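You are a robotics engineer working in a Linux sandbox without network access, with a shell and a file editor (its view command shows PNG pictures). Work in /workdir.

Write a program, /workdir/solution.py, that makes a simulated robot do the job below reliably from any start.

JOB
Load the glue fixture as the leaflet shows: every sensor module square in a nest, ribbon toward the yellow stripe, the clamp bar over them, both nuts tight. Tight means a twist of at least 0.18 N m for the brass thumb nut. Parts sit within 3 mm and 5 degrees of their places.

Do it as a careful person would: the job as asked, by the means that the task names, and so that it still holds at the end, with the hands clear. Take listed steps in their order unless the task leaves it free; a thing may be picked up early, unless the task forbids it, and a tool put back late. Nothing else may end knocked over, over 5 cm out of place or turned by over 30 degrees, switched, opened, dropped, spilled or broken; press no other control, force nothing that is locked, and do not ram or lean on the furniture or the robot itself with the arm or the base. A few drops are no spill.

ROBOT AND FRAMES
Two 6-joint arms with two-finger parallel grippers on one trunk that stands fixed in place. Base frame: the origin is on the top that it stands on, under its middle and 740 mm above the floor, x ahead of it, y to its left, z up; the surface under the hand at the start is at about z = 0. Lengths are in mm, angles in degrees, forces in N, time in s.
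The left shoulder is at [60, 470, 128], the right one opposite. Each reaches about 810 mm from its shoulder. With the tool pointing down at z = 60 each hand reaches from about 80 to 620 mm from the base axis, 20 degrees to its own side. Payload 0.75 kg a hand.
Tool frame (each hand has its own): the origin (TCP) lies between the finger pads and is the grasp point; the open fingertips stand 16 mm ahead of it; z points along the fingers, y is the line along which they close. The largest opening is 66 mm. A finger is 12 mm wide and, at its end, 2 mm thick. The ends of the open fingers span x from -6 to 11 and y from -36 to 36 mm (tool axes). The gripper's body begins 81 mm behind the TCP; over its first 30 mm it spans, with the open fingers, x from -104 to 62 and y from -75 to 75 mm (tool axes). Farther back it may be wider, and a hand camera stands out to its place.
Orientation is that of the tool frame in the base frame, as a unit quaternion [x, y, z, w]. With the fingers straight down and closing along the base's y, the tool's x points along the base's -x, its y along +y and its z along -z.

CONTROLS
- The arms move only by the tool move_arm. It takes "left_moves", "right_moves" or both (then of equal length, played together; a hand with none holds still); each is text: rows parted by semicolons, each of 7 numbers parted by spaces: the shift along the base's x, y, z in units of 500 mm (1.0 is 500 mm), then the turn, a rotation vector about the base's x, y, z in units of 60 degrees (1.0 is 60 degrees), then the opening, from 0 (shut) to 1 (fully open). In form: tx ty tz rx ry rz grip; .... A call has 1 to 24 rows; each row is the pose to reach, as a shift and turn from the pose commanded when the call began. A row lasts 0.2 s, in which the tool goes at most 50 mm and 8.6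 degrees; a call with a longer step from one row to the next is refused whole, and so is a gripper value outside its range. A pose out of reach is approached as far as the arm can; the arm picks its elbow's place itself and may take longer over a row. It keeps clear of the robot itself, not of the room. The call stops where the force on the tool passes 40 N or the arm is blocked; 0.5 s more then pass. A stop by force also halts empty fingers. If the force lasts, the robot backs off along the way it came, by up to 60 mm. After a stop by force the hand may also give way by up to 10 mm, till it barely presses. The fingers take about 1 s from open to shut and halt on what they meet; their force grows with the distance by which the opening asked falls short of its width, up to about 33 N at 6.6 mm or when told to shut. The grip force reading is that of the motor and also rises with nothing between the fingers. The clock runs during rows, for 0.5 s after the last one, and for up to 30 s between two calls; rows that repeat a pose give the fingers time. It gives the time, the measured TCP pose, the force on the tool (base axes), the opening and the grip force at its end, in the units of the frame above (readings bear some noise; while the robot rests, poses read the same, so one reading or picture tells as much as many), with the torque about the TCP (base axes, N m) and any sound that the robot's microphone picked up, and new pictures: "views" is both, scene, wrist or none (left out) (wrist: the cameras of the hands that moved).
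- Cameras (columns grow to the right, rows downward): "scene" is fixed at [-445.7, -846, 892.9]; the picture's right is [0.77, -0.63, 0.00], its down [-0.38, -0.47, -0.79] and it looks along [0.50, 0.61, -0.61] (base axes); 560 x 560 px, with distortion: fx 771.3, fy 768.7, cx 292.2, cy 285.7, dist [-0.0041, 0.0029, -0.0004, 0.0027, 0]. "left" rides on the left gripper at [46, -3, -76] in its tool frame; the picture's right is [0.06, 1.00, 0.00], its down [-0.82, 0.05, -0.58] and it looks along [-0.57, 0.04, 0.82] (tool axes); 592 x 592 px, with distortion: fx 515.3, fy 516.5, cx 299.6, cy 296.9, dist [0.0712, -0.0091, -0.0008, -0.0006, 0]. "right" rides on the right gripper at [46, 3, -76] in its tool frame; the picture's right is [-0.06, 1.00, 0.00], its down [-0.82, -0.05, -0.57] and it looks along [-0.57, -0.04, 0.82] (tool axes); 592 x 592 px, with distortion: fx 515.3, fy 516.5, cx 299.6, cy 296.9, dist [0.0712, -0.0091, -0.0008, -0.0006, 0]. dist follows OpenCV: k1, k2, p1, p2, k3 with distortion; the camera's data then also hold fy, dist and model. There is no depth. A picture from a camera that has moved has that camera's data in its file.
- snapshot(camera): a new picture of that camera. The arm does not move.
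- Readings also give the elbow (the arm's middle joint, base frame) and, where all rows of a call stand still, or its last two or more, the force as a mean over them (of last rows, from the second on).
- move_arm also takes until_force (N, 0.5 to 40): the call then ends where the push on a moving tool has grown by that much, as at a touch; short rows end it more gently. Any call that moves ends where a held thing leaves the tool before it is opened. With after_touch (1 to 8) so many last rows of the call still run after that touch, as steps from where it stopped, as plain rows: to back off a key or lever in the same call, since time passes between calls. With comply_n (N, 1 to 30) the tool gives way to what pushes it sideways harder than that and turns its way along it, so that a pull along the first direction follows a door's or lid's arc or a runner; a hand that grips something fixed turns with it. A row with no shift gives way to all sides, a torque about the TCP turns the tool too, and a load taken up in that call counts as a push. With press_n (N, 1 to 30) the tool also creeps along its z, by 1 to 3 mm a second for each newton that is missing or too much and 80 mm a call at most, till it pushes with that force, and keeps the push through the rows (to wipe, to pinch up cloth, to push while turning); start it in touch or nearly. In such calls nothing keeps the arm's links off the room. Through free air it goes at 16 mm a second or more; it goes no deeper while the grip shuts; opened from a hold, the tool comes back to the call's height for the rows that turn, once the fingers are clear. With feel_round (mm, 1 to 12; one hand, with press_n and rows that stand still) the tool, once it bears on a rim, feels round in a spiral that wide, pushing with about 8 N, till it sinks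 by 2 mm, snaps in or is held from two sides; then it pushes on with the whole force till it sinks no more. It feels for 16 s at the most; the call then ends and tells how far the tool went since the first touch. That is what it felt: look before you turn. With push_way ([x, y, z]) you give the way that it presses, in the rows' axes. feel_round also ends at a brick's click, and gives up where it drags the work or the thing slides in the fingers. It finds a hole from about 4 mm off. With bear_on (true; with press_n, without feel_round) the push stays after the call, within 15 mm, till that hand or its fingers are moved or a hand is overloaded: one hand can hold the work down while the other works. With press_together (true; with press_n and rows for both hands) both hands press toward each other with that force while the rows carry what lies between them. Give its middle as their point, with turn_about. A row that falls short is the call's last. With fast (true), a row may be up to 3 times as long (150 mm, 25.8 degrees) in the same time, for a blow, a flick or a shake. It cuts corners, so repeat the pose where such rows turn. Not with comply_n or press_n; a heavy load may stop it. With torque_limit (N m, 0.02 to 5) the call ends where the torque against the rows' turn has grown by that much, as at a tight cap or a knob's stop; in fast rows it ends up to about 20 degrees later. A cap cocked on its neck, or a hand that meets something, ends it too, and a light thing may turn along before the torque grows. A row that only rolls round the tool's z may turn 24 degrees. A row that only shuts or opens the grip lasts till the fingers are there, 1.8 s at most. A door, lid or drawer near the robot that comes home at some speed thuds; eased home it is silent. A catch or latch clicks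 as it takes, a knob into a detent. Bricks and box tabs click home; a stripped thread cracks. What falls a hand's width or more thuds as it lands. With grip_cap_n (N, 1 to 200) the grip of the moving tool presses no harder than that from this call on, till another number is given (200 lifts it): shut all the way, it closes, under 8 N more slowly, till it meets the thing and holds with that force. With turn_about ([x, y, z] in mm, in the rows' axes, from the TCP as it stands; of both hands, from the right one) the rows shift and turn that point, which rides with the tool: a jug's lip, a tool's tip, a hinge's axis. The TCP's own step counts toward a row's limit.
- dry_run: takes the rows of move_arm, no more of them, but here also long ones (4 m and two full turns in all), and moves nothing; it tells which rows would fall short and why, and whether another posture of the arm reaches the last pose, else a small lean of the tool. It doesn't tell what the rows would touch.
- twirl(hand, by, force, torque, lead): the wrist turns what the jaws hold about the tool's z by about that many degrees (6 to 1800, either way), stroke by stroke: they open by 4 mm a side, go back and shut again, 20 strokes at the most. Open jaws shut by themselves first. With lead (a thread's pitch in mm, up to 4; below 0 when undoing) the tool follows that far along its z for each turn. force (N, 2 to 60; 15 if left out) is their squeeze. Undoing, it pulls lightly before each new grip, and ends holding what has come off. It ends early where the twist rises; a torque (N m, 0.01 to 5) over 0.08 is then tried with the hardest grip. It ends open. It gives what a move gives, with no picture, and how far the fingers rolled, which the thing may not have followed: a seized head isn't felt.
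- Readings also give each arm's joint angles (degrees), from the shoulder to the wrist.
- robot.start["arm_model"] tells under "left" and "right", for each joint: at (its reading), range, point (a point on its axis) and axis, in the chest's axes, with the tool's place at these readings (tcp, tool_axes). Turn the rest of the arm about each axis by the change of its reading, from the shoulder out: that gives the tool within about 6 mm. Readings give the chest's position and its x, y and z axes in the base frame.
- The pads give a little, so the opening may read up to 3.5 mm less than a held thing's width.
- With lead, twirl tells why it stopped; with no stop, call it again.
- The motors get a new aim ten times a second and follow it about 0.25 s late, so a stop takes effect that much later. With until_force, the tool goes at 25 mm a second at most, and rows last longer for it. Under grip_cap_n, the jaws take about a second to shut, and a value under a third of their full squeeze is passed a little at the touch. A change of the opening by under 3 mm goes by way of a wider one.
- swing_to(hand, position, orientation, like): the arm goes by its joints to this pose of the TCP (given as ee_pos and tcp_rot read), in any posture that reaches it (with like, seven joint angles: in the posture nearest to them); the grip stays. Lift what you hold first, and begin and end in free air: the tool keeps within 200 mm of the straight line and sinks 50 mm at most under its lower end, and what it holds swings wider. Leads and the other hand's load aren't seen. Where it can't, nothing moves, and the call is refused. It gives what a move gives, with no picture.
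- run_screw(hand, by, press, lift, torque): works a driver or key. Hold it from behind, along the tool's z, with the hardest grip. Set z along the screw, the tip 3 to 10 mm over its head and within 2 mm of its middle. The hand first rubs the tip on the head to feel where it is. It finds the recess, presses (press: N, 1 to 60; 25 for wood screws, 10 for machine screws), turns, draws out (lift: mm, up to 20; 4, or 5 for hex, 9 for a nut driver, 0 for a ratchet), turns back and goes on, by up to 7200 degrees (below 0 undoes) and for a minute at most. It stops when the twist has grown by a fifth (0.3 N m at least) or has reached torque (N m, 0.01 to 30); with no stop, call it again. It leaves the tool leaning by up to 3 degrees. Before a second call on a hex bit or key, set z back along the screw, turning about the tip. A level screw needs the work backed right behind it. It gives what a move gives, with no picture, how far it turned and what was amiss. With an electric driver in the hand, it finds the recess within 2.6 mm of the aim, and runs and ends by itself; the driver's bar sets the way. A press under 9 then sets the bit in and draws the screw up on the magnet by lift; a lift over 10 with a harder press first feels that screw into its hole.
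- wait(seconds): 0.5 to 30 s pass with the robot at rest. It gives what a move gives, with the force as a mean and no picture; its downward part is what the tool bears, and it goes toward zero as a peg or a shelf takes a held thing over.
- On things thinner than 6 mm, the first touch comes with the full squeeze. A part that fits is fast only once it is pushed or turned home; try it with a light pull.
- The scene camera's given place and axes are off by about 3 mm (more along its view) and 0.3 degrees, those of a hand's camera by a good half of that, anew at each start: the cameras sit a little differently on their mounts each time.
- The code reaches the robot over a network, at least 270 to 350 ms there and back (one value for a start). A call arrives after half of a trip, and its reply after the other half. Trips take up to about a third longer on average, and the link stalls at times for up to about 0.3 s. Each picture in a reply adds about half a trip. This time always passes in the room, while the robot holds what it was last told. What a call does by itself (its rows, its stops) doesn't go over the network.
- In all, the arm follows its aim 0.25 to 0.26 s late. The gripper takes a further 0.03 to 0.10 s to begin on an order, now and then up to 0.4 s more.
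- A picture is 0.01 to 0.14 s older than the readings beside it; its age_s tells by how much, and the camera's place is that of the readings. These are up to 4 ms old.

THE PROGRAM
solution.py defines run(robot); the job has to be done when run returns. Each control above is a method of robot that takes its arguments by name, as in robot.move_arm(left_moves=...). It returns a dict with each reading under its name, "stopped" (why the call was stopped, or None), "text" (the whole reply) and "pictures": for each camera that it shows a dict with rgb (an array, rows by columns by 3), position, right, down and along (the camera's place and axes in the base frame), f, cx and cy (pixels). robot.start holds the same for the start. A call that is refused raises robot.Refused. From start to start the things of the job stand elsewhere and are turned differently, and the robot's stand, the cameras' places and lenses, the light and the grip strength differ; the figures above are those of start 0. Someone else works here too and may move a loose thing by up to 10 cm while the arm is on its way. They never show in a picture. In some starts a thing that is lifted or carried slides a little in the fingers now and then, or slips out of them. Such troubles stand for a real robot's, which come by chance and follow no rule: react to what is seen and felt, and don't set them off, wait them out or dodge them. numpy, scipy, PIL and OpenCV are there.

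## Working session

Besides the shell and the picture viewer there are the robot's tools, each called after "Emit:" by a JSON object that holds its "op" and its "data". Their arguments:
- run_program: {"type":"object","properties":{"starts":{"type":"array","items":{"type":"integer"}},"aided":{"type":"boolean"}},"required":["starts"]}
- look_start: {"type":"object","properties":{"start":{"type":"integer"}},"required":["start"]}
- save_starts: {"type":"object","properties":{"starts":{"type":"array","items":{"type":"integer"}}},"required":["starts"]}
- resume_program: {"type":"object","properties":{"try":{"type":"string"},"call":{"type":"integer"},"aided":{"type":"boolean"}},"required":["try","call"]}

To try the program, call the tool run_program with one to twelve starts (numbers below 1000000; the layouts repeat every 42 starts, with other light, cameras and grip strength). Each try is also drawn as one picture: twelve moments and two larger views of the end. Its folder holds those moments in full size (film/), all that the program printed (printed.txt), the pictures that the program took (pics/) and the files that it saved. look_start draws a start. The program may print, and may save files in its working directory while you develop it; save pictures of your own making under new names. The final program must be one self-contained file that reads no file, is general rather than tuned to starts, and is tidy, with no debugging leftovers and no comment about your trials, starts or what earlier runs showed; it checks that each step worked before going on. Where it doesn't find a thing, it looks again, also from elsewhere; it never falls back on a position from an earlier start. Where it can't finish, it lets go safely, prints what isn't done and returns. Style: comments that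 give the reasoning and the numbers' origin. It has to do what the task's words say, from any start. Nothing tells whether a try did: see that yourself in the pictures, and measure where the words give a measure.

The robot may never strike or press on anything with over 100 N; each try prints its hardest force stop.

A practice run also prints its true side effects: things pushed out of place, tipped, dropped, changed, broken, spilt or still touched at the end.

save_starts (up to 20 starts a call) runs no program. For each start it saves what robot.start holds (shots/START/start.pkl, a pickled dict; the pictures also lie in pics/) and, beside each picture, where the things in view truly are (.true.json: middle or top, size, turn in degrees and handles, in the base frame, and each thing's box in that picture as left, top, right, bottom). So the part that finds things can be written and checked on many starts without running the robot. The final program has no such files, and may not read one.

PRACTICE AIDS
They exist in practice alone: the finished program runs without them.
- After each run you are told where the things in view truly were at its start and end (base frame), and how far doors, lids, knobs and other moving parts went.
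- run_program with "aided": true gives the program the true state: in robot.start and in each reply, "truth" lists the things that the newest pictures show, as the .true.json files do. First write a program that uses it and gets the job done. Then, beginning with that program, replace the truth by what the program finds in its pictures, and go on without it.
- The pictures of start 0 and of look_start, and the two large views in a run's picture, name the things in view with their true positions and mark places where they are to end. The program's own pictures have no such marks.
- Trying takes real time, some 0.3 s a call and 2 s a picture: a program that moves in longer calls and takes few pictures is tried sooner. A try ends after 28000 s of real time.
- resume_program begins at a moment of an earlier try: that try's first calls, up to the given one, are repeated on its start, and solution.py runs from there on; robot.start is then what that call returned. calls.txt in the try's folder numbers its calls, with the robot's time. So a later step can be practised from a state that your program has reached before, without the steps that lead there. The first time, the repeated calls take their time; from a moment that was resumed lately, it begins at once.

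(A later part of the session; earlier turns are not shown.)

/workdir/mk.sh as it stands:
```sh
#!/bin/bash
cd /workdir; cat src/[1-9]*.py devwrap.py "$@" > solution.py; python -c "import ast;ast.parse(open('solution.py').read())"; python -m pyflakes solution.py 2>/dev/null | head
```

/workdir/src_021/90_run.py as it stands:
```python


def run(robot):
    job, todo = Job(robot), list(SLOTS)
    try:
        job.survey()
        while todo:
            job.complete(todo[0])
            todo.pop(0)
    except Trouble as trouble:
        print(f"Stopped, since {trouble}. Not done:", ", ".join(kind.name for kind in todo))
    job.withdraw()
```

```bash
cd /workdir && cat src/70_handling.py
```

```text
# ---------------------------------------------------------------- handling parts
# Twists in N m as the wrist reads them: its own friction adds about 0.03 to the 0.18 asked, and its noise as much.
RUNS_FREE, TIGHT, AMPLY_TIGHT = 0.12, 0.21, 0.32


def around_shoulder(arm, bearing, radius, height, roll, lean):
    """Joint angles for a tool pose in the arm's own polar terms; a bearing of 90 points to the other arm."""
    T = flat(SHOULDER[0], SHOULDER[1] * arm.side, 0, -arm.side * bearing) @ pose((radius, 0, height), (0, -lean, 0))
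    return inverse(arm.side, T @ DOWN @ flat(0, 0, 0, -arm.side * roll))


def misfit(kind, T, goal):
    """How far a part at pose T is off its goal: sideways at its worst end, and in height at its highest end."""
    away = inv(goal) @ T
    ends = np.array({MODULE: box(-17, 17, -11, 11, 0, 0), BAR: [(0, y, 0) for y in STUD_YS], NUT: [(0, 0, 0)]}[kind])
    shifts = apply(away, ends) - ends
    return np.hypot(*shifts[:, :2].T).max(), shifts[:, 2].max()


class Worker:
    """The skills: going, looking, picking up and putting down. One arm works while the other is parked."""

    def __init__(self, robot):
        self.robot = robot
        self.arms = [Arm(robot, name) for name in ("left", "right")]
        self.scene = Scene(self.arms)
        self.planner = Planner(self.scene)

    def rise(self, arm, height=CARRY):
        if tips_of(arm.tool)[2] < height - 8:
            arm.move(raised(arm.tool, height), pace=0.5)

    def park(self, arm):
        q = around_shoulder(arm, 0, 280, 300, -60, 10)
        if np.abs(q - arm.joints).max() > 12:
            self.rise(arm)
            arm.follow(self.planner.route(arm, forward(arm.side, q)))

    def travel(self, arm, T):
        self.park(self.arms[1 - self.arms.index(arm)])
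        self.rise(arm)
        arm.follow(self.planner.route(arm, T))

    def look(self, arm):
        """Takes a picture, and measures by it how the load sits in the fingers and where the hand is."""
        view = arm.look()
        if arm.load and arm.width < 12:
            raise Trouble(f"the {arm.load.kind.name} has left the fingers")
        view.load_seen = arm.load is not None and self.measure_load(view)
        view.located = self.scene.locate_hand(view)
        return view

    def measure_load(self, view):
        load, arm = view.arm.load, view.arm
        # The pads fix the part across them; it may slide along them and swing about the line between them.
        axes = np.abs(load.T[:3, :3].T)
        spread = np.r_[axes @ (5, 0.7, 3), axes @ (1.5, 8, 1.5)]
        for rough, swings in ((1.5, [0]), (5, [0, 10, -10])):
            guesses = [arm.tool @ pose((0, 0, 12), (0, swing, 0)) @ pose((0, 0, -12)) @ load.T for swing in swings]
            seen = self.scene.measure(view, load.kind, guesses, spread, [load], rough)
            if seen.share > (0.8 if load.kind is NUT else 0.5):
                load.T = arm.mount @ seen.T
                return True
        return False

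    def sight(self, arm, part):
        """Measures a part anew from close by. If it is no longer as planned for, it is sought and the plan dropped."""
        view = self.look(arm)
        if part.kind is NUT and self.scene.on_stud(part.T):
            return  # the stud tells its place, and the fingers will tell whether it is there
        seen = self.scene.fit_part(view, part.kind, part.T, [part], part.kind is NUT)
        if seen is None:
            self.scene.lose(part)
            self.scene.detect(view, part.kind)
            raise Trouble(f"the {part.kind.name} is not where it was")
        away = inv(part.T) @ seen.T
        part.T, part.count = seen.T if self.scene.on_fixture(seen.place) else level(seen.T), seen.count
        if norm(away[:2, 3]) > 25 or abs(yaw_of(away)) > 15:
            raise Trouble(f"the {part.kind.name} lies otherwise than it seemed")

    def approach(self, arm, part, grasp):
        """Brings the open fingers down on either side of a part, measuring it twice on the way."""
        def over():
            """The grip's pose, but with the tips just over the part's top."""
            return raised(part.T @ grasp.T, part.place[2] + part.kind.high[2] + 4)

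        arm.opening = FULL_OPENING
        self.travel(arm, raised(part.T @ grasp.T, CARRY + part.place[2]))
        self.sight(arm, part)
        strain, arm.opening = self.planner.access(arm, part, part.T, grasp)
        if not np.isfinite(strain):
            arm.opening = FULL_OPENING
            raise Trouble(f"there is no room to grip the {part.kind.name} that way")
        arm.move(moved(over(), z=5), pace=0.6)
        self.sight(arm, part)
        arm.move(over(), pace=2 * SLOW)
        arm.settle(part.T @ grasp.T)

    def grip(self, arm, part, least, most):
        arm.set_opening(0)
        if arm.width < 12:
            self.scene.lose(part)
        # The pads give, so the opening reads up to 3.5 mm less than the width.
        if not least - 4 < arm.width < most + 1.5:
            raise Trouble(f"the fingers did not shut on the {part.kind.name} as they should")

    def take(self, arm, part, least, most):
        self.grip(arm, part, least, most)
        self.scene.things.remove(part)
        held = inv(arm.tool) @ part.T
        held[1, 3] = 0  # the fingers have centred it
        arm.load = Thing(part.kind, held)

    def pick(self, arm, part, grasp):
        self.approach(arm, part, grasp)
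        self.take(arm, part, grasp.width, grasp.width)
        arm.move(moved(arm.tool, z=12), pace=0.3)
        if not self.look(arm).load_seen:
            raise Trouble(f"the {part.kind.name} does not sit in the fingers as it should")

    def fetch(self, part):
        """Brings a part that no proper grip reaches to a free spot, held any way."""
        cost, arm, grasp = min(((self.planner.access(arm, part, part.T, grasp)[0], arm, grasp)
                                for arm in self.arms for grasp in ROUGH_GRASPS[part.kind]), key=lambda way: way[0])
        if not np.isfinite(cost):
            raise Trouble(f"no hand can get at the {part.kind.name}")
        self.planner.failures.append((arm, part.T @ grasp.T))
        self.approach(arm, part, grasp)
        self.take(arm, part, grasp.width, grasp.width + 15)
        self.put_aside(arm)

    def release(self, arm):
        """Opens by a few mm a side, the push taken away first. Returns the part as it is believed to lie."""
        part = Thing(arm.load.kind, arm.tool @ arm.load.T)
        arm.relax()
        arm.load = None
        arm.set_opening(arm.width + 12)
        self.scene.things.append(part)
        return part

    def let_go(self, arm):
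        part = self.release(arm)
        arm.move(raised(arm.tool, part.place[2] + part.kind.high[2] + 6), pace=0.4)
        return part

    def set_down(self, arm, T):
        """Puts the load on the table at pose T."""
        self.travel(arm, raised(T @ inv(arm.load.T)))
        self.look(arm)
        arm.move(moved(T @ inv(arm.load.T), z=14), pace=0.6)
        self.look(arm)
        tool = T @ inv(arm.load.T)
        arm.move(moved(tool, z=5), pace=SLOW)
        for depth in range(0, 15, 3):  # the table has it when the hand stops following
            arm.move(moved(tool, z=-depth), touching=True, pace=SLOW)
            if arm.tool[2, 3] - tool[2, 3] + depth > 2.5:
                break
        part = self.let_go(arm)
        part.T = level(part.T)
        self.sight(arm, part)

    def put_aside(self, arm):
        """Sets the load down on the nearest free spot that this grip reaches with ease."""
        here, balls = arm.tool[:2, 3], hand_balls(arm.width + 12)
        places = sorted(((x, y) for x in range(90, 500, 40) for y in range(-400, 401, 40)), key=lambda p: norm(p - here))
        best = (np.inf, None)
        for cost, T in self.planner.free_spots(arm.load, places[:90]):
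            cost += norm(T[:2, 3] - here) / 40
            if cost < best[0]:
                tool = T @ inv(arm.load.T)
                best = min(best, (cost + self.planner.strain(arm, [tool, raised(tool)], balls), T), key=lambda b: b[0])
        if best[1] is None:
            raise Trouble(f"there is no free spot for the {arm.load.kind.name}")
        self.set_down(arm, best[1])

    def off_slot(self, arm, slot):
        """Looks, and tells how far the load is off a pose in the fixture's frame: sideways and in height."""
        view = self.look(arm)
        if not view.load_seen or not view.located:
            raise Trouble(f"the {'fixture' if view.load_seen else arm.load.kind.name} does not show as it should")
        return misfit(arm.load.kind, arm.tool @ arm.load.T, self.scene.fixture.T @ slot)

    def tool_for(self, arm, slot, height=0.0):
        return self.scene.fixture.T @ moved(slot, z=height) @ inv(arm.load.T)

    def align(self, arm, slot, height, within):
        """Holds the load this high over its slot, correcting by the camera till it is `within` so many mm of it."""
        arm.move(self.tool_for(arm, slot, height + 9), pace=0.5)
        self.off_slot(arm, slot)
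        arm.move(self.tool_for(arm, slot, height + 4), pace=SLOW)
        for _ in range(4):
            arm.settle(self.tool_for(arm, slot, height))
            sideways, above = self.off_slot(arm, slot)
            if sideways < within:
                break
        return above

    def lower(self, arm, slot, above, home):
        """Lowers the load, pressing no more than 7 mm of the arm's give (some 10 N), and tells whether it got home."""
        stuck = 0
        while stuck < 4:
            step = min(above - home + 4, 7) - (arm.tool[2, 3] - arm.aim[2, 3])
            if step > 0.5:
                arm.move(moved(arm.aim, z=-step), touching=True, pace=SLOW)
            before, above = above, self.off_slot(arm, slot)[1]
            if above < home and before < home + 4:
                return True
            if above > before - 1.5:  # it rests on an edge, and the camera tells which way it has to slide
                stuck += 1
                arm.nudge(self.tool_for(arm, slot), touching=True)
        return False

    def insert(self, arm, slot):
        """Lowers the load into its slot; a nut only over its stud's tip, which enters 2.5 mm before the thread begins."""
        kind = arm.load.kind
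        entry = (RIM_TOP if kind is MODULE else STUD_TOP) - slot[2, 3]  # the height from which the slot guides it
        self.travel(arm, raised(self.tool_for(arm, slot, entry + 22)))
        self.off_slot(arm, slot)
        for _ in range(3):
            # Tips that hold a module too low come down on the rim first; it then drops the last bit when let go.
            early = entry - apply(inv(arm.load.T), (TIP_X, 0, TIP_Z))[2]
            within, home = {MODULE: (1.0, np.clip(early + 1.2, 2.2, 3.8)), BAR: (0.6, 2.2), NUT: (0.5, entry - 0.8)}[kind]
            if self.lower(arm, slot, self.align(arm, slot, entry + 2.5, within), home):
                return
            arm.move(self.tool_for(arm, slot, entry + 22), pace=0.3)
        raise Trouble(f"the {kind.name} does not go in")

    def start_thread(self, arm):
        """Turns the nut in the fingers onto the thread with a light push, as far as the wrist goes, and lets go."""
        arm.move(moved(arm.aim, z=-3), touching=True, pace=SLOW)
        arm.roll(max(self.planner.stroke(arm)[1] - arm.twist, 3), 10, torque_limit=0.12)
        return self.release(arm)

    def regrip(self, arm, nut, slot, turn):
        """Grips a started nut with the hand centred anew, wound back if need be. Returns how much of the turn is free."""
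        if arm.opening == 0:
            arm.relax()
            arm.set_opening(NUT_WIDTH + 12)
        low, high = self.planner.stroke(arm)
        if arm.twist > max(high - turn, low) + 1:
            arm.roll(low - arm.twist)
        # With the tips 5 mm over the bar, the pads span the nut's disc all the way down.
        x, y, z = (self.scene.fixture.T @ slot)[:3, 3]
        arm.settle(flat(x, y, z + 5 + TIP_Z, yaw_of(arm.tool @ DOWN)) @ DOWN)
        self.grip(arm, nut, NUT_WIDTH, NUT_WIDTH)
        return min(turn, high - arm.twist)

    def wring(self, arm, nut, slot):
        """Tightens a nut in small steps, and returns the greatest twist read (the mean of two steps, for the noise).

        Slipping pads bite anew every 30 degrees, but the hand rolls off meanwhile, so each grip serves for one bite.
        """
        greatest = 0
        for _ in range(6):
            self.regrip(arm, nut, slot, 33)
            twists = [0]
            for _ in range(11):
                arm.roll(3, 2)
                twists.append(arm.torque)
                greatest = max(greatest, np.mean(twists[-2:]))
                if greatest > AMPLY_TIGHT:
                    return greatest
            if greatest < RUNS_FREE:
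                break
        return greatest

    def run_down(self, arm, nut, slot):
        """Runs a started nut down its 6 turns and tightens it. (The robot's twirl lets so soft an arm sink and wander.)"""
        low, high = self.planner.stroke(arm)
        for _ in range(int(8 * 360 / max(high - low, 30)) + 1):
            resisted = arm.roll(self.regrip(arm, nut, slot, 360), 10, torque_limit=0.08)
            twist = self.wring(arm, nut, slot) if resisted else 0
            if twist > RUNS_FREE:
                arm.relax()
                arm.set_opening(NUT_WIDTH + 12)
                return twist
        raise Trouble("the thumb nut does not come tight")
```

```bash
cd /workdir && cat src/80_job.py src/90_run.py; cat devwrap.py
```

```text
# ---------------------------------------------------------------- the job
# Where the parts belong, in the fixture's frame, in the leaflet's order.
SLOTS = {MODULE: [flat(0, y, NEST_FLOOR) for y in NEST_YS], BAR: [flat(0, 0, COLLAR_TOP)],
         NUT: [flat(0, y, COLLAR_TOP + BAR_THICK) for y in STUD_YS]}
# Bearings and radii from which a hand looks straight down on its half of the bench, high over the leaflet.
SWEEPS = [((80, 300), (45, 330), (10, 300), (-25, 250)), ((100, 230), (62, 380), (60, 210), (27, 380), (10, 210), (-45, 230))]


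class Job(Worker):
    vain_searches, reviewed = 0, False

    def sweep(self, places):
        views = []
        for arm in self.arms:
            arm.opening = FULL_OPENING
            for bearing, radius in places:
                arm.follow([around_shoulder(arm, bearing, radius, 400, -165, 36)])
                views.append(arm.look())
            self.park(arm)
        return views

    def survey(self):
        scene, views = self.scene, []
        for arm in self.arms:
            arm.follow([around_shoulder(arm, arm.joints[0], 360, 310, -arm.joints[5], 0)])
        for places in SWEEPS:
            if scene.fixture is None:
                views += self.sweep(places)
                scene.find_fixture(views)
        if scene.fixture is None:
            raise Trouble("the fixture is nowhere to be seen")
        scene.find_bystanders(views)
        # Two sights with the wrist turned either way tell its offsets from those of the arm.
        for arm in self.arms:
            for roll in (-150, 0):
                self.travel(arm, self.planner.viewpoint(arm, scene.fixture.place, 330, roll)[1])
                views.append(arm.look())
                scene.find_fixture(views[-1:])
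        scene.find_bystanders(views)
        for kind in SLOTS:
            for view in views:
                scene.detect(view, kind)

    def look_at(self, point, distance):
        """A view of a point from above by the hand that gets there most easily, or None."""
        options = [(*self.planner.viewpoint(arm, point, distance, 0), arm) for arm in self.arms]
        cost, T, arm = min(options, key=lambda option: option[0])
        if np.isfinite(cost):
            arm.opening = FULL_OPENING
            self.travel(arm, T)
            return self.look(arm)

    def search(self, kind):
        """Looks for missing parts: from above where they were last known to be, and then over the whole bench."""
        scene = self.scene
        while scene.lost:
            point = scene.lost.pop() * (1, 1, 0)
            view = len(scene.all(kind)) < len(SLOTS[kind]) and self.look_at(point, 330)
            if view:
                scene.detect(view, kind)
        for places in SWEEPS:
            if not scene.loose(kind):
                for arm in self.arms:
                    self.park(arm)
                for view in self.sweep(places):
                    scene.detect(view, kind)
        if not scene.loose(kind):
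            self.vain_searches += 1
            raise Trouble(f"a {kind.name} is nowhere to be seen")

    def open_slots(self, kind):
        F = self.scene.fixture.T
        return [slot for slot in SLOTS[kind] if not any(thing.placed for thing in self.scene.at(kind, F @ slot))]

    def choose(self, kind):
        """The next part and its slot. Parts keep their order from left to right, which makes the shortest ways."""
        slots, F = self.open_slots(kind), self.scene.fixture.T
        parts = sorted(self.scene.loose(kind), key=lambda part: -part.count)[:len(slots)]
        for part in parts:
            if kind is NUT and self.scene.on_stud(part.T):
                return part, min(slots, key=lambda slot: norm((F @ slot)[:3, 3] - part.place))
        parts.sort(key=lambda part: -part.place[1])
        slots.sort(key=lambda slot: -(F @ slot)[1, 3])
        # A part that lies askew on the fixture is in the way of the others.
        return max(zip(parts, slots), key=lambda pair: (self.scene.on_fixture(pair[0].place), -abs(pair[0].place[1])))

    def advance(self, kind):
        """Brings one part to its slot, or to a spot on the way there. What fails is tried another way next time."""
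        part, slot = self.choose(kind)
        cost, arm, grasp, spot = self.planner.transfer(part, self.scene.fixture.T @ slot)
        if not np.isfinite(cost):
            return self.fetch(part)
        self.planner.failures.append((arm, part.T @ grasp.T))
        if kind is NUT and self.scene.on_stud(part.T):
            self.approach(arm, part, grasp)
            self.take(arm, part, grasp.width, grasp.width)
            return self.tighten(arm, slot, part.T @ grasp.T)
        self.pick(arm, part, grasp)
        target, turn = self.scene.fixture.T @ slot if spot is None else spot, np.eye(4)
        if kind is NUT:  # it is round, so the hand may arrive turned any way
            alike = [other for other in GRASPS[NUT] if other.lean == grasp.lean]
            turn = min(alike, key=lambda other: self.planner.access(arm, part, target, other)).T @ inv(grasp.T)
        self.planner.failures[-1] = (arm, target @ turn @ grasp.T)
        if spot is not None:
            self.set_down(arm, spot @ turn)
        elif kind is NUT:
            self.insert(arm, slot @ turn)
            self.tighten(arm, slot, target @ turn @ grasp.T)
        else:
            self.insert(arm, slot)
            self.verify(self.let_go(arm), slot, self.look(arm))
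        self.planner.failures.pop()

    def tighten(self, arm, slot, tool):
        nut = self.start_thread(arm)
        nut.T = self.scene.fixture.T @ moved(slot, z=2)
        twist = self.run_down(arm, nut, slot)
        if twist < TIGHT:
            print(f"A thumb nut may not be tight enough: the fingers slip on it at {twist:.2f} N m.")
        self.travel(arm, raised(tool))
        # The twist has shown that it is down, so only a clear sight of it standing too high counts against that.
        nut.placed = self.seated(nut, slot, self.look(arm)) is not False
        if not nut.placed:
            raise Trouble("the thumb nut is tight but not down")

    def seated(self, part, slot, view):
        """Whether the view shows the part in its slot, well within the 3 mm and 5 degrees asked; None if it can't tell."""
        goal = self.scene.fixture.T @ slot
        seen = self.scene.measure(view, part.kind, [goal], (5, 5, 5, 8, 8, 8), [part], 2)
        if view.located and convincing(part.kind, seen):
            sideways, above = misfit(part.kind, view.camera @ seen.T, goal)
            part.T = goal if sideways < 2.5 and above < 2 else view.camera @ seen.T
            return part.T is goal

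    def verify(self, part, slot, view):
        """Marks a part as placed if this view, or else one from elsewhere, shows it seated."""
        if not (view and self.seated(part, slot, view)):
            view = self.look_at(part.place, 90 + part.kind.radius * 2)
            if not (view and self.seated(part, slot, view)):
                part.placed = False
                raise Trouble(f"the {part.kind.name} is not seated")
        part.placed = True

    def review(self, kind):
        """Checks the placed parts once more before they are covered, since one may have been shifted meanwhile."""
        view = self.look_at(self.scene.fixture.place, 290)
        for slot in SLOTS[kind]:
            for part in self.scene.at(kind, self.scene.fixture.T @ slot):
                if part.placed:
                    self.verify(part, slot, view)

    def recover(self):
        """Gets both hands empty and up after a step has failed."""
        for arm in self.arms:
            if arm.load:
                arm.hold()  # fingers that have lost their load take a moment to shut
            if arm.load and arm.width < 12:
                self.scene.lost.append(tips_of(arm.tool))
                arm.load = None
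            if arm.load and arm.load.kind is NUT and self.scene.on_stud(arm.tool @ arm.load.T):
                self.release(arm)  # the thread may hold it already
            elif arm.load:
                self.put_aside(arm)
            elif arm.opening == 0:
                arm.set_opening(arm.width + 12)
            self.rise(arm)

    def undone(self):
        return [kind for kind in SLOTS if not self.scene.fixture or self.open_slots(kind)]

    def step(self, kind, doubtful):
        """One move of a part of this kind. After a mishap, and before the bar hides it, the layer below is checked."""
        scene = self.scene
        self.search(kind)
        if kind is BAR and scene.over_fixture(scene.loose(BAR)[0]):
            return self.fetch(scene.loose(BAR)[0])
        if kind is BAR and not self.reviewed:
            self.review(MODULE)
        if kind is NUT and doubtful and not any(scene.on_stud(nut.T) for nut in scene.all(NUT)):
            self.review(BAR)
        self.reviewed = kind is BAR
        self.advance(kind)

    def work(self):
        """Fills the slots in order, and gives up after a dozen mishaps, or a part that two searches have not found."""
        mishaps, doubtful = 0, False
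        for _ in range(60):
            if mishaps > 12 or self.vain_searches > 1:
                break
            try:
                self.recover()
                if not self.undone():
                    break
                self.step(self.undone()[0], doubtful)
                doubtful = False
            except Trouble as trouble:
                print("Trying anew:", trouble)
                mishaps, doubtful, self.reviewed = mishaps + 1, True, False

    def withdraw(self):
        """Ends with both hands empty, open and clear of the work, as far as that can be had."""
        for step in (self.recover, self.recover, *(functools.partial(self.park, arm) for arm in self.arms)):
            try:
                step()
            except Trouble as trouble:
                print("While withdrawing:", trouble)


def run(robot):
    job = Job(robot)
    try:
        job.survey()
        job.work()
    except Trouble as trouble:
        print("Stopped:", trouble)
    job.withdraw()
    if job.undone():
        print("Not in place:", ", ".join(kind.name for kind in job.undone()))


# ======== development only
import pickle, time, traceback
np.set_printoptions(precision=1, suppress=True, linewidth=200)
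DEV = dict(truth=[], n=0, t=0, views=[], F=None, log=open('dev.txt', 'w'))
def say(*a): print('[%d %.0fs]' % (DEV['n'], DEV['t']), *a, file=DEV['log'], flush=True)
def six(T): return np.r_[T[:3, 3], turn_of(T)]
class Spy:
    def __init__(s, robot): s.robot, s.start, s.Refused = robot, robot.start, robot.Refused
    def __getattr__(s, name):
        f = getattr(s.robot, name)
        def call(**k):
            DEV['n'] += 1
            r = f(**k)
            DEV['t'] = r.get('time_s', DEV['t'])
            if r.get('pictures'): DEV['truth'] = r.get('truth', []); DEV['pic'] = r['pictures']
            DEV['r'] = r
            if name == 'move_arm':
                h = 'left' if 'left_moves' in k else 'right'
                DEV.setdefault('calls', []).append((DEV['n'], h, np.array([x.split() for x in k[h + '_moves'].split(';')], float), r['time_s'], r[h + '_joint angles'], r[h + '_ee_pos'], r['stopped'], r[h + '_wrist_force']))
            if r.get('stopped'): say(name, 'stopped:', r.get('stopped'))
            return r
        return call
def true_near(kind, p):
    names = {MODULE: ('sensor module', 13.5, 0), BAR: ('clamp bar', 4, 90), NUT: ('brass thumb nut', 7.5, 0)}
    n, h, dy = names[kind]
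    c = [(norm(np.array(t['centre']) - p), t) for t in DEV['truth'] if t['name'] == n]
    if not c or DEV['F'] is None: return ''
    t = min(c, key=lambda x: x[0])[1]
    return 'true %s yaw %d tilt %d' % (np.array(t['centre']) - (*DEV['F'], h), wrap(t['yaw'] + dy), t['tilt'])
def wrap_method(cls, name, after=None, before=None):
    f = getattr(cls, name)
    def g(s, *a, **k):
        if before: before(s, *a, **k)
        r = f(s, *a, **k)
        if after: after(s, r, *a, **k)
        return r
    setattr(cls, name, g)
def _measure(s, r, view, kind, guesses, spread, leave_out=(), rough=6.0):
    if not DEV.get('loud') or r.count < 12 or (DEV.get('detecting') and r.share < .6): return
    T = view.camera @ r.T
    if kind is FIXTURE:
        if r.count > 30: say('      fixture %.2f/%d' % (r.share, r.count), six(inv(guesses[0]) @ T))
    else: say('      %s %.2f/%d moved' % (kind.name, r.share, r.count), six(inv(guesses[0]) @ T), 'at', six(inv(s.fixture.T) @ T), true_near(kind, T[:3, 3]))
wrap_method(Scene, 'measure', _measure)
wrap_method(Scene, 'detect', lambda *a, **k: DEV.update(detecting=0), lambda *a, **k: DEV.update(detecting=1))
def _look(s, r):
    job = DEV['job']
    DEV['views'].append(dict(n=DEV['n'], hand=s.name, pic={k: v for k, v in DEV['pic'][s.name].items()}, mount=s.mount, read=s.read, bench=s.bench, width=s.width,
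        offsets=s.offsets, load=s.load and (s.load.kind.name, s.load.T), things=[(t.kind.name, t.T, t.placed) for t in job.scene.things], truth=DEV['truth']))
wrap_method(Arm, 'look', _look)
wrap_method(Arm, 'settle', lambda s, r, T: say('    settled', difference(T, s.tool)))
wrap_method(Arm, 'move', lambda s, r, T, **k: (k.get('touching') or k.get('pace',1)<.2) and say('    pushed' if k.get('touching') else '    slow', difference(T, s.tool)))
wrap_method(Arm, 'nudge', None, lambda s, T, touching=False: say('    nudge from', difference(T, s.tool)))
wrap_method(Arm, 'set_opening', lambda s, r, o, *f: say('    opening', round(o), '->', s.width))
wrap_method(Worker, 'off_slot', lambda s, r, arm, slot: say('    off_slot', np.array(r), 'rel', six(inv(s.scene.fixture.T @ slot) @ arm.tool @ arm.load.T), 'tips', apply(inv(arm.load.T), (TIP_X, 0, TIP_Z))))
wrap_method(Worker, 'pick', None, lambda s, arm, part, g: say('PICK', arm.name, part.kind.name, six(part.T), 'lean', g.lean, 'width', g.width))
wrap_method(Worker, 'set_down', None, lambda s, arm, T: say('SET DOWN', six(T)))
wrap_method(Worker, 'insert', None, lambda s, arm, slot, *a: say('INSERT', six(slot), 'q', arm.joints))
wrap_method(Worker, 'start_thread', None, lambda s, arm: say('SCREW', tipsF(arm)))
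wrap_method(Job, 'search', None, lambda s, kind: (s.scene.lost or not s.scene.loose(kind)) and say('SEARCH', s.scene.lost))
wrap_method(Worker, 'put_aside', None, lambda s, arm: say('PUT ASIDE'))
def tipsF(arm): return apply(inv(DEV['job'].scene.fixture.T) @ arm.tool, (0, 0, TIP_Z))
def _roll(s, r, angle, step=20, **k):
    m = np.array(DEV['r'][s.name + '_moment'])
    say('    roll %d' % angle, k.get('torque_limit', ''), r, 'twist %.1f' % s.twist, 'M %.2f' % (m @ forward(s.side, s.read)[:3, 2]), 'tips', tipsF(s), 'tilt %.1f' % tilt_of(s.tool @ DOWN), 'w', s.width, 'lag', turn_of(inv(forward(s.side, s.read)) @ s.facing), 'F', DEV['r'][s.name + '_wrist_force'])
wrap_method(Arm, 'roll', _roll)
_print = print
def print(*a, **k):
    if 'file' not in k: say('TROUBLE', *a)
    _print(*a, **k)
def _survey(s, r):
    DEV['loud'] = True
    for t in s.scene.things[1:]: say('  ', t.kind.name, six(t.T), t.count)
    say('offsets', s.arms[0].offsets, s.arms[1].offsets)
wrap_method(Job, 'survey', _survey)
def state_of(job):
    return dict(n=DEV['n'], F=DEV['F'], things=[(t.kind.name, t.T, t.count, t.placed) for t in job.scene.things], cov=job.scene.calibration.covariance,
                arms=[dict({k: getattr(a, k) for k in ('facing', 'offsets', 'lead', 'push', 'opening', 'bench', 'mount')}, load=a.load and (a.load.kind.name, a.load.T)) for a in job.arms])
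def checkpoint(job, *a): DEV.setdefault('states', {})[DEV['n']] = state_of(job)
wrap_method(Job, 'advance', None, checkpoint)
wrap_method(Worker, 'insert', None, checkpoint)
RESUME = None
def restore(robot):
    K = {k.name: k for k in (FIXTURE, MODULE, BAR, NUT, TRAY, LEAFLET, STAND)}
    st = RESUME; DEV['n'] = st['n']; DEV['F'] = st['F']; DEV['loud'] = True
    robot.start = dict(robot.wait(seconds=0.5)); robot.start['pictures'] = {h: robot.snapshot(camera=h)['pictures'][h] for h in ('left', 'right')}
    if st['F'] is None: DEV['F'] = None
    job = DEV['job'] = Job(robot); S = job.scene; S.things = []
    for n, T, c, p in st['things']:
        S.things.append(Thing(K[n], T, c)); S.things[-1].placed = p
    S.fixture = S.all(FIXTURE)[0]; S.calibration = Calibration(job.arms, S.fixture); S.calibration.covariance = st['cov']
    for a, d in zip(job.arms, st['arms']):
        a.__dict__.update(d); a.load = d['load'] and Thing(K[d['load'][0]], d['load'][1])
    return job
_init = Job.__init__
def _job_init(s, robot): DEV['job'] = s; _init(s, robot)
Job.__init__ = _job_init
_run = run
def dev_main(robot):
    if not RESUME: return _run(robot)
    job = restore(robot)
    job.work()
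    job.withdraw()
wrap_method(Worker, 'fetch', None, lambda s, part: say('FETCH', part.kind.name, six(part.T)))
wrap_method(Worker, 'wring', lambda s, r, *a: say('  WRUNG %.2f' % r, DEV['r'][a[0].name + '_grasp_force']))
wrap_method(Job, 'review', None, lambda s, kind: say('REVIEW'))
wrap_method(Job, 'seated', lambda s, r, part, slot, view: say('  SEATED', r, part.kind.name))
wrap_method(Job, 'withdraw', lambda s, r: say('END', [(t.kind.name[-3:], bool(t.placed)) for t in s.scene.things if t.kind in SLOTS], 'real %.0f s' % (time.time() - T0), 'cpu %.0f' % time.process_time()))
T0 = time.time()
def run(robot):
    m = [t['centre'] for t in robot.start.get('truth', []) if t['name'] == 'sensor module' and t['centre'][2] > 25]
    if m: DEV['F'] = round((m[0][0] - 10) / 50) * 50 + 10, round((m[0][1] + 30) / 50) * 50
    try: dev_main(Spy(robot))
    except Exception: say(traceback.format_exc()); print(traceback.format_exc()[-600:])
    for v in DEV['views']: v['pic']['rgb'] = cv2.imencode('.png', np.asarray(v['pic']['rgb']))[1]
    pickle.dump(dict(views=DEV['views'], states=DEV.get('states'), calls=DEV.get('calls'), start={k: v for k, v in robot.start.items() if k != 'pictures'}), open('log.pkl', 'wb'))
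```

```bash
cd /workdir && ./mk.sh && nproc && free -m && df -h . | tail -1 && cat ev.sh && cat lib.py && cat probe.py && cat dropper.py && cat skipmod.py
```

```text
2
               total        used        free      shared  buff/cache   available
Mem:            3984         306        3745          13         115        3678
Swap:              0           0           0
/dev/vda        252G  2.9G   79G   4% /
#!/bin/bash
# ev.sh RUNPREFIX [regex]: key events of each start
for d in runs/$1*; do echo "== $d"; grep -E "${2:-TROUBLE|FETCH|SET DOWN|SEARCH|END|Error|left the|force on}" $d/dev.txt | sed -E 's/ +/ /g; s/\[ /[/g; s/ \]/]/g; s/sensor module/mod/; s/thumb nut/nut/; s/clamp bar/bar/; s/; the commanded pose is now the measured one//; s/Trying anew: //' | cut -c1-${W:-140} | head -${N:-14}; done
import glob,pickle,json,sys,time
for _f in sorted(glob.glob('/workdir/src/[1-8]*.py')): exec(compile(open(_f).read(),_f,'exec'))
from montage import mont
from dev import start,truth,zoom
np.set_printoptions(precision=2,suppress=True,linewidth=160)
def draw(pic,things,k=2,crop=None,others=(),img=None):
    im=cv2.resize(pic.rgb[...,::-1],None,fx=k,fy=k,interpolation=cv2.INTER_CUBIC) if img is None else img
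    for n,(sh,T) in enumerate(things):
        l=Outline(pic,sh,T,[t for j,t in enumerate(things) if j!=n]+list(others),spacing=2.5)
        if not len(l): continue
        o,w=l.search(pic,2)
        for p,oo,ww in zip(l.pixels,o,w):
            c=(0,255,0) if ww>.25 and abs(oo)<1.5 else (0,0,255)
            cv2.circle(im,(int((p[0]+.5)*k*16-8),int((p[1]+.5)*k*16-8)),14,c,-1,cv2.LINE_AA,4)
    if crop is not None:
        x,y,r=crop; im=cv2.getRectSubPix(im,(int(2*r*k),int(2*r*k)),(x*k,y*k))
    return im
def load(run): return pickle.load(open(glob.glob(f'/workdir/runs/{run}*/log.pkl')[0],'rb'))
def six(T): return np.r_[T[:3,3],turn_of(T)]
def read(r,h):
    T=np.eye(4); T[:3,:3]=Rotation.from_quat(r[h+'_tcp_rot']).as_matrix(); T[:3,3]=r[h+'_ee_pos']; return T
def calibrate(make,d,free,views,rounds=(8,6,4,3,3,2),sd=3.0,spread=(30,30,30,10,10,10)):
    """views: dicts with pic,T,others,(arg). make(d,arg)->Shape"""
    d=dict(d); d0=dict(d)
    for reach in rounds:
        H=np.eye(len(free))/sd**2; g=np.array([(d0[k]-d[k])/sd**2 for k in free]); tot=0; cache={}
        for v in views:
            arg=v.get('arg')
            if arg not in cache:
                pieces=make(d,arg); sh=Shape(pieces)
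                C=sh.corners; dC=[(np.vstack([p for _,p in make({**d,k:d[k]+.01},arg)])-C)/.01 for k in free]
                own=np.concatenate([[k]*len(p) for k,(_,p) in enumerate(pieces)])
                cache[arg]=sh,C,np.array(dC),own
            sh,C,dC,own=cache[arg]; pic=v['pic']; sp=v.get('spread',spread)
            f=fit(pic,sh,v['T'],v.get('others',()),prior=v.get('prior'),spread=sp,reaches=(reach,reach)); T=v['T']=f.T; v['share']=f.share
            l=Outline(pic,sh,T,v.get('others',()))
            if len(l)<12: continue
            o,w=l.search(pic,reach); w=w/(1+(o/max(.5*reach,1))**2)**2/1.5**2
            e=sh.edges; a,b=e[:,:3],e[:,3:6]; ab=b-a
            s=np.clip(((l.points[:,None]-a)*ab).sum(2)/(ab**2).sum(1),0,1)
            dist=np.linalg.norm(a+s[...,None]*ab-l.points[:,None],axis=2)+1e3*(e[:,14][None]!=l.piece[:,None])
            ie=dist.argmin(1); s=s[np.arange(len(ie)),ie]
            ia=(np.linalg.norm(a[ie][:,None]-C,axis=2)+1e3*(own[None]!=l.piece[:,None])).argmin(1)
            ib=(np.linalg.norm(b[ie][:,None]-C,axis=2)+1e3*(own[None]!=l.piece[:,None])).argmin(1)
            ac=lambda U,P:(pic.project(apply(U,P))*l.normal).sum(1)
            now=ac(T,l.points)
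            Jp=np.stack([ac(T@pose(x[:3],x[3:]),l.points)-now for x in .01*np.eye(6)],1)/.01
            Jd=np.stack([ac(T,l.points+.01*(c[ia]*(1-s[:,None])+c[ib]*s[:,None]))-now for c in dC],1)/.01
            pull=np.diag(1/np.square(np.array(sp,float))); aw=six(inv(v['prior'])@T) if v.get('prior') is not None else np.zeros(6)
            A=Jp.T@(Jp*w[:,None])+pull; B=Jp.T@(Jd*w[:,None]); Ai=np.linalg.inv(A)
            H+=Jd.T@(Jd*w[:,None])-B.T@Ai@B; g+=Jd.T@(w*o)-B.T@Ai@(Jp.T@(w*o)-pull@aw)
        st=np.linalg.solve(H,g)
        for k,x in zip(free,st): d[k]+=x
        print('reach',reach,'share',np.mean([v['share'] for v in views]).round(3),'step',np.abs(st).max().round(2))
    print(', '.join('%s=%.2f(%.2f)'%(k,d[k],s) for k,s in zip(free,np.sqrt(np.diag(np.linalg.inv(H))))))
    return d
class FakeArm:
    def __init__(s,v):
        s.name=v['hand']; s.side=1 if s.name=='left' else -1; s.mount=v['mount']; s.given_mount=v['given']; s.offsets=np.zeros(6); s.width=v['width']; s.bench=np.array(COLOURS['table'],float)
def views_of(path):
    D=pickle.load(open(path,'rb')); arms={}; V=[]
    for v in D['views']:
        a=arms.setdefault(v['hand'],FakeArm(v)); a.width=v['width']; a.read=v['read']; V.append(View(a,v['pic']))
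    return D,arms,V
PAL=np.array([(255,255,255),(128,0,128),(0,220,255),(255,80,0),(0,110,0)],np.float32)
def kinds_img(k): return np.clip(k@PAL,0,255).astype(np.uint8)
def tpose(t):
    n=t['name']; c=np.array(t['centre'],float)
    if n=='sensor module': return MODULE,flat(c[0],c[1],c[2]-13.5,t['yaw'])
    if n=='clamp bar': return BAR,flat(c[0],c[1],c[2]-4,t['yaw']+90)
    if n=='brass thumb nut': return NUT,flat(c[0],c[1],c[2]-7.5,0)
    if n=='leaflet': return LEAFLET,flat(c[0],c[1],0,t['yaw']+90)@flat(-96.5,0)
    return TRAY,flat(c[0],c[1],0,t['yaw']+90)
KINDS={k.name:k for k in (FIXTURE,MODULE,BAR,NUT,TRAY,LEAFLET,STAND)}
_L={}
def log(run):
    if run not in _L: _L[run]=pickle.load(open(glob.glob(f'/workdir/runs/{run}/log.pkl')[0],'rb'))
    return _L[run]
def moment(run,n):
    """view and scene as they were at call n"""
    v=[v for v in log(run)['views'] if v['n']<=n][-1]; a=FakeArm({'given':None,**v}); a.offsets=v['offsets']
    pic=dict(v['pic']); pic['rgb']=cv2.imdecode(pic['rgb'],1)
    a.read=v['read'] if 'read' in v else inverse(a.side,Picture(pic).pose@inv(v['given']))
    a.tool=forward(a.side,a.read+a.offsets); a.joints=a.read+a.offsets; a.bench=v.get('bench',a.bench)
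    a.load=v['load'] and Thing(KINDS[v['load'][0]],v['load'][1])
    S=Scene([a,FakeArm({'given':None,**v})]); S.things=[]
    for k,T,p in v['things']: S.things.append(Thing(KINDS[k],T)); S.things[-1].placed=p
    S.fixture=(S.all(FIXTURE)+[None])[0]; V=View(a,pic); V.truth=v['truth']; V.n=v['n']
    return V,S
def bright(im,g=.6): return (255*(im/255.)**g).astype(np.uint8)
def overlay(V,S,thing,T,k=1.5,leave=None):
    pic=V.hues() if thing.kind in (NUT,BAR) else V
    im=bright(cv2.resize(V.rgb[...,::-1],None,fx=k,fy=k,interpolation=cv2.INTER_CUBIC))
    return draw(pic,[(thing.kind.shape,T)],k=k,others=S.behind(V,leave or [thing]),img=im)
def scatter(x,y,c=None,title='',size=(380,270)):
    x,y=np.asarray(x,float),np.asarray(y,float); w,h=size; im=np.full((h,w,3),255,np.uint8)
    x0,x1,y0,y1=x.min(),x.max()+1e-6,*np.percentile(y,[.5,99.5]); y0,y1=y0-.1*(y1-y0),y1+.1*(y1-y0)+1e-6
    for v in np.linspace(y0,y1,6)[1:-1]:
        r=int(h-(v-y0)/(y1-y0)*h); cv2.line(im,(0,r),(w,r),(225,)*3); cv2.putText(im,'%.2f'%v,(0,r),0,.38,(0,0,0))
    for k in range(len(x)): cv2.circle(im,(int(35+(x[k]-x0)/(x1-x0)*(w-40)),int(h-(y[k]-y0)/(y1-y0)*h)),2,c[k] if c is not None else (0,0,0),-1)
    cv2.putText(im,'%s x %.0f..%.0f'%(title,x0,x1),(30,12),0,.42,(0,0,0)); cv2.rectangle(im,(0,0),(w-1,h-1),(0,0,0)); return im
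def series(run,hand,nmax=1e9):
    L=log(run); side=1 if hand=='left' else -1
    q=np.delete(L['start'][hand+'_joint angles'],2); C=DOWN.copy(); C[:3,3]=L['start'][hand+'_ee_pos']
    out=[]; prev=q
    for n,h,rows,t,j,p,st,F in L['calls']:
        if h!=hand: continue
        if n>nmax or st: break
        d=rows[-1,:6]*np.repeat((500,60),3); C=pose(C[:3,3]+d[:3],d[3:])@pose(turn=turn_of(C))
        q=np.delete(j,2); q=q+np.linalg.pinv(jacobian(side,q)[:3])@(p-forward(side,q)[:3,3])
        out.append((n,inverse(side,C),q,q-prev,len(rows),t,C,F)); prev=q
    return out
NAMES = {MODULE: ('sensor module', 13.5, 0), BAR: ('clamp bar', 4, 90), NUT: ('brass thumb nut', 7.5, 0)}
def truth_near(kind, p):
    c = [t for t in DEV['truth'] if t['name'] == NAMES[kind][0] and all(norm(np.array(t['centre'][:2]) - o.place[:2]) > 14 for o in DEV['job'].scene.all(kind))]
    return min(c, key=lambda t: norm(np.array(t['centre'][:2]) - p[:2])) if c else None
def dev_main(robot):
    random.seed(str(robot.start['left_ee_pos']))
    job = Job(robot); job.survey(); S = job.scene
    for kind in (NUT, MODULE, MODULE, NUT, MODULE, NUT, MODULE, NUT, MODULE, NUT, BAR, BAR):
        try:
            job.recover()
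            parts = [p for p in S.loose(kind) if not getattr(p, 'bad', 0)]
            if not parts: continue
            part = min(parts, key=lambda p: (getattr(p, 'drops', 0), random.random()))
            slot = random.choice(SLOTS[kind]); goal = S.fixture.T @ slot
            st = job.planner.options(part, part.T); cost, arm, grasp = job.planner.direct(part, st, job.planner.options(part, goal))
            if not np.isfinite(cost):
                goal = flat(*(part.place[:2] * 0.5 + 0.5 * np.array([150, 0])), 0, yaw_of(part.T))
                cost, arm, grasp = job.planner.direct(part, st, job.planner.options(part, goal))
                if not np.isfinite(cost): part.drops = 5; continue
            job.pick(arm, part, grasp)
            turn = np.eye(4)
            if kind is NUT: turn = min([o for o in GRASPS[NUT] if o.lean == grasp.lean], key=lambda o: job.planner.access(arm, part, goal, o)).T @ inv(grasp.T)
            try: travel_and_drop(job, arm, raised(moved(goal @ turn, z=26 + 12 * (kind is BAR)) @ inv(arm.load.T)))
            except Trouble as t: pass
            job.recover(); p = S.lost.pop() * (1, 1, 0)
            job.rise(arm, 100)
            job.look_at(p, 330); t = truth_near(kind, p)
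            say('LANDED', kind.name, 'from', p, t and (t['centre'], t['yaw'], t['tilt'], t['foot_top_z']))
            DEV.setdefault('drops', []).append(dict(kind=kind.name, p=p, t=t, n=DEV['n']))
            if not t: continue
            c = np.array(t['centre'], float)
            new = Thing(kind, flat(c[0], c[1], c[2] - NAMES[kind][1], t['yaw'] + NAMES[kind][2])); new.drops = getattr(part, 'drops', 0) + 1; new.bad = t['tilt'] > 6
            if new.bad: job.look_at(c, 170 if kind is not BAR else 240)
            S.things.append(new)
        except Trouble as t: print(t)
    pickle.dump(DEV.get('drops'), open('drops.pkl', 'wb'))
    job.withdraw()
import random
_rows, _send = Arm.rows, Arm.send
def rows(s, moves):
    k = DEV.pop('open_from', None)
    if k is None: return _rows(s, moves)
    g = np.where(np.arange(len(moves)) >= k, s.width + 6, 0) / FULL_OPENING
    r = np.c_[np.array(moves) / np.repeat((500, 60), 3), g]
    return {s.name + "_moves": ";".join(" ".join(f"{v:.5f}" for v in row) for row in r)}
def send(s, commands, **o):
    if DEV.get('drop_in') is not None and s.load and len(commands) > 4:
        DEV['drop_in'] -= len(commands)
        if DEV['drop_in'] < 0:
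            k = int(np.clip(DEV['drop_in'] + len(commands) - 1, 0, len(commands) - 2)); DEV['drop_in'] = None
            DEV['open_from'] = k
            _send(s, commands[:k + 4], **o)
            s.hold(); s.lead, s.push = np.zeros((2, 6))
            say('DROP', s.load.kind.name, 'at', apply(inv(DEV['job'].scene.fixture.T), tips_of(s.tool)))
            raise Trouble('dropped on purpose')
    return _send(s, commands, **o)
Arm.rows, Arm.send = rows, send
def travel_and_drop(job, arm, T, lo=0.35):
    job.park(job.arms[1 - job.arms.index(arm)]); job.rise(arm)
    path = job.planner.route(arm, T); P = [forward(arm.side, q) for q in [arm.joints] + path]
    n = sum(rows_between(a, b) for a, b in zip(P, P[1:])) + 2
    DEV['drop_in'] = int(n * random.uniform(lo, 0.95))
    arm.follow(path, pace=1.0 if n > 6 else 0.5)
    DEV['drop_in'] = 0; arm.move(moved(arm.tool, z=3), pace=SLOW/3)
    DEV['drop_in'] = None

_undone = Job.undone
def undone(s):
    u = _undone(s)
    if MODULE in u and s.scene.fixture and any(t.placed for t in s.scene.all(MODULE)) and not any(s.scene.on_fixture(t.place) for t in s.scene.loose(MODULE)): u.remove(MODULE)
    return u
Job.undone = undone
```

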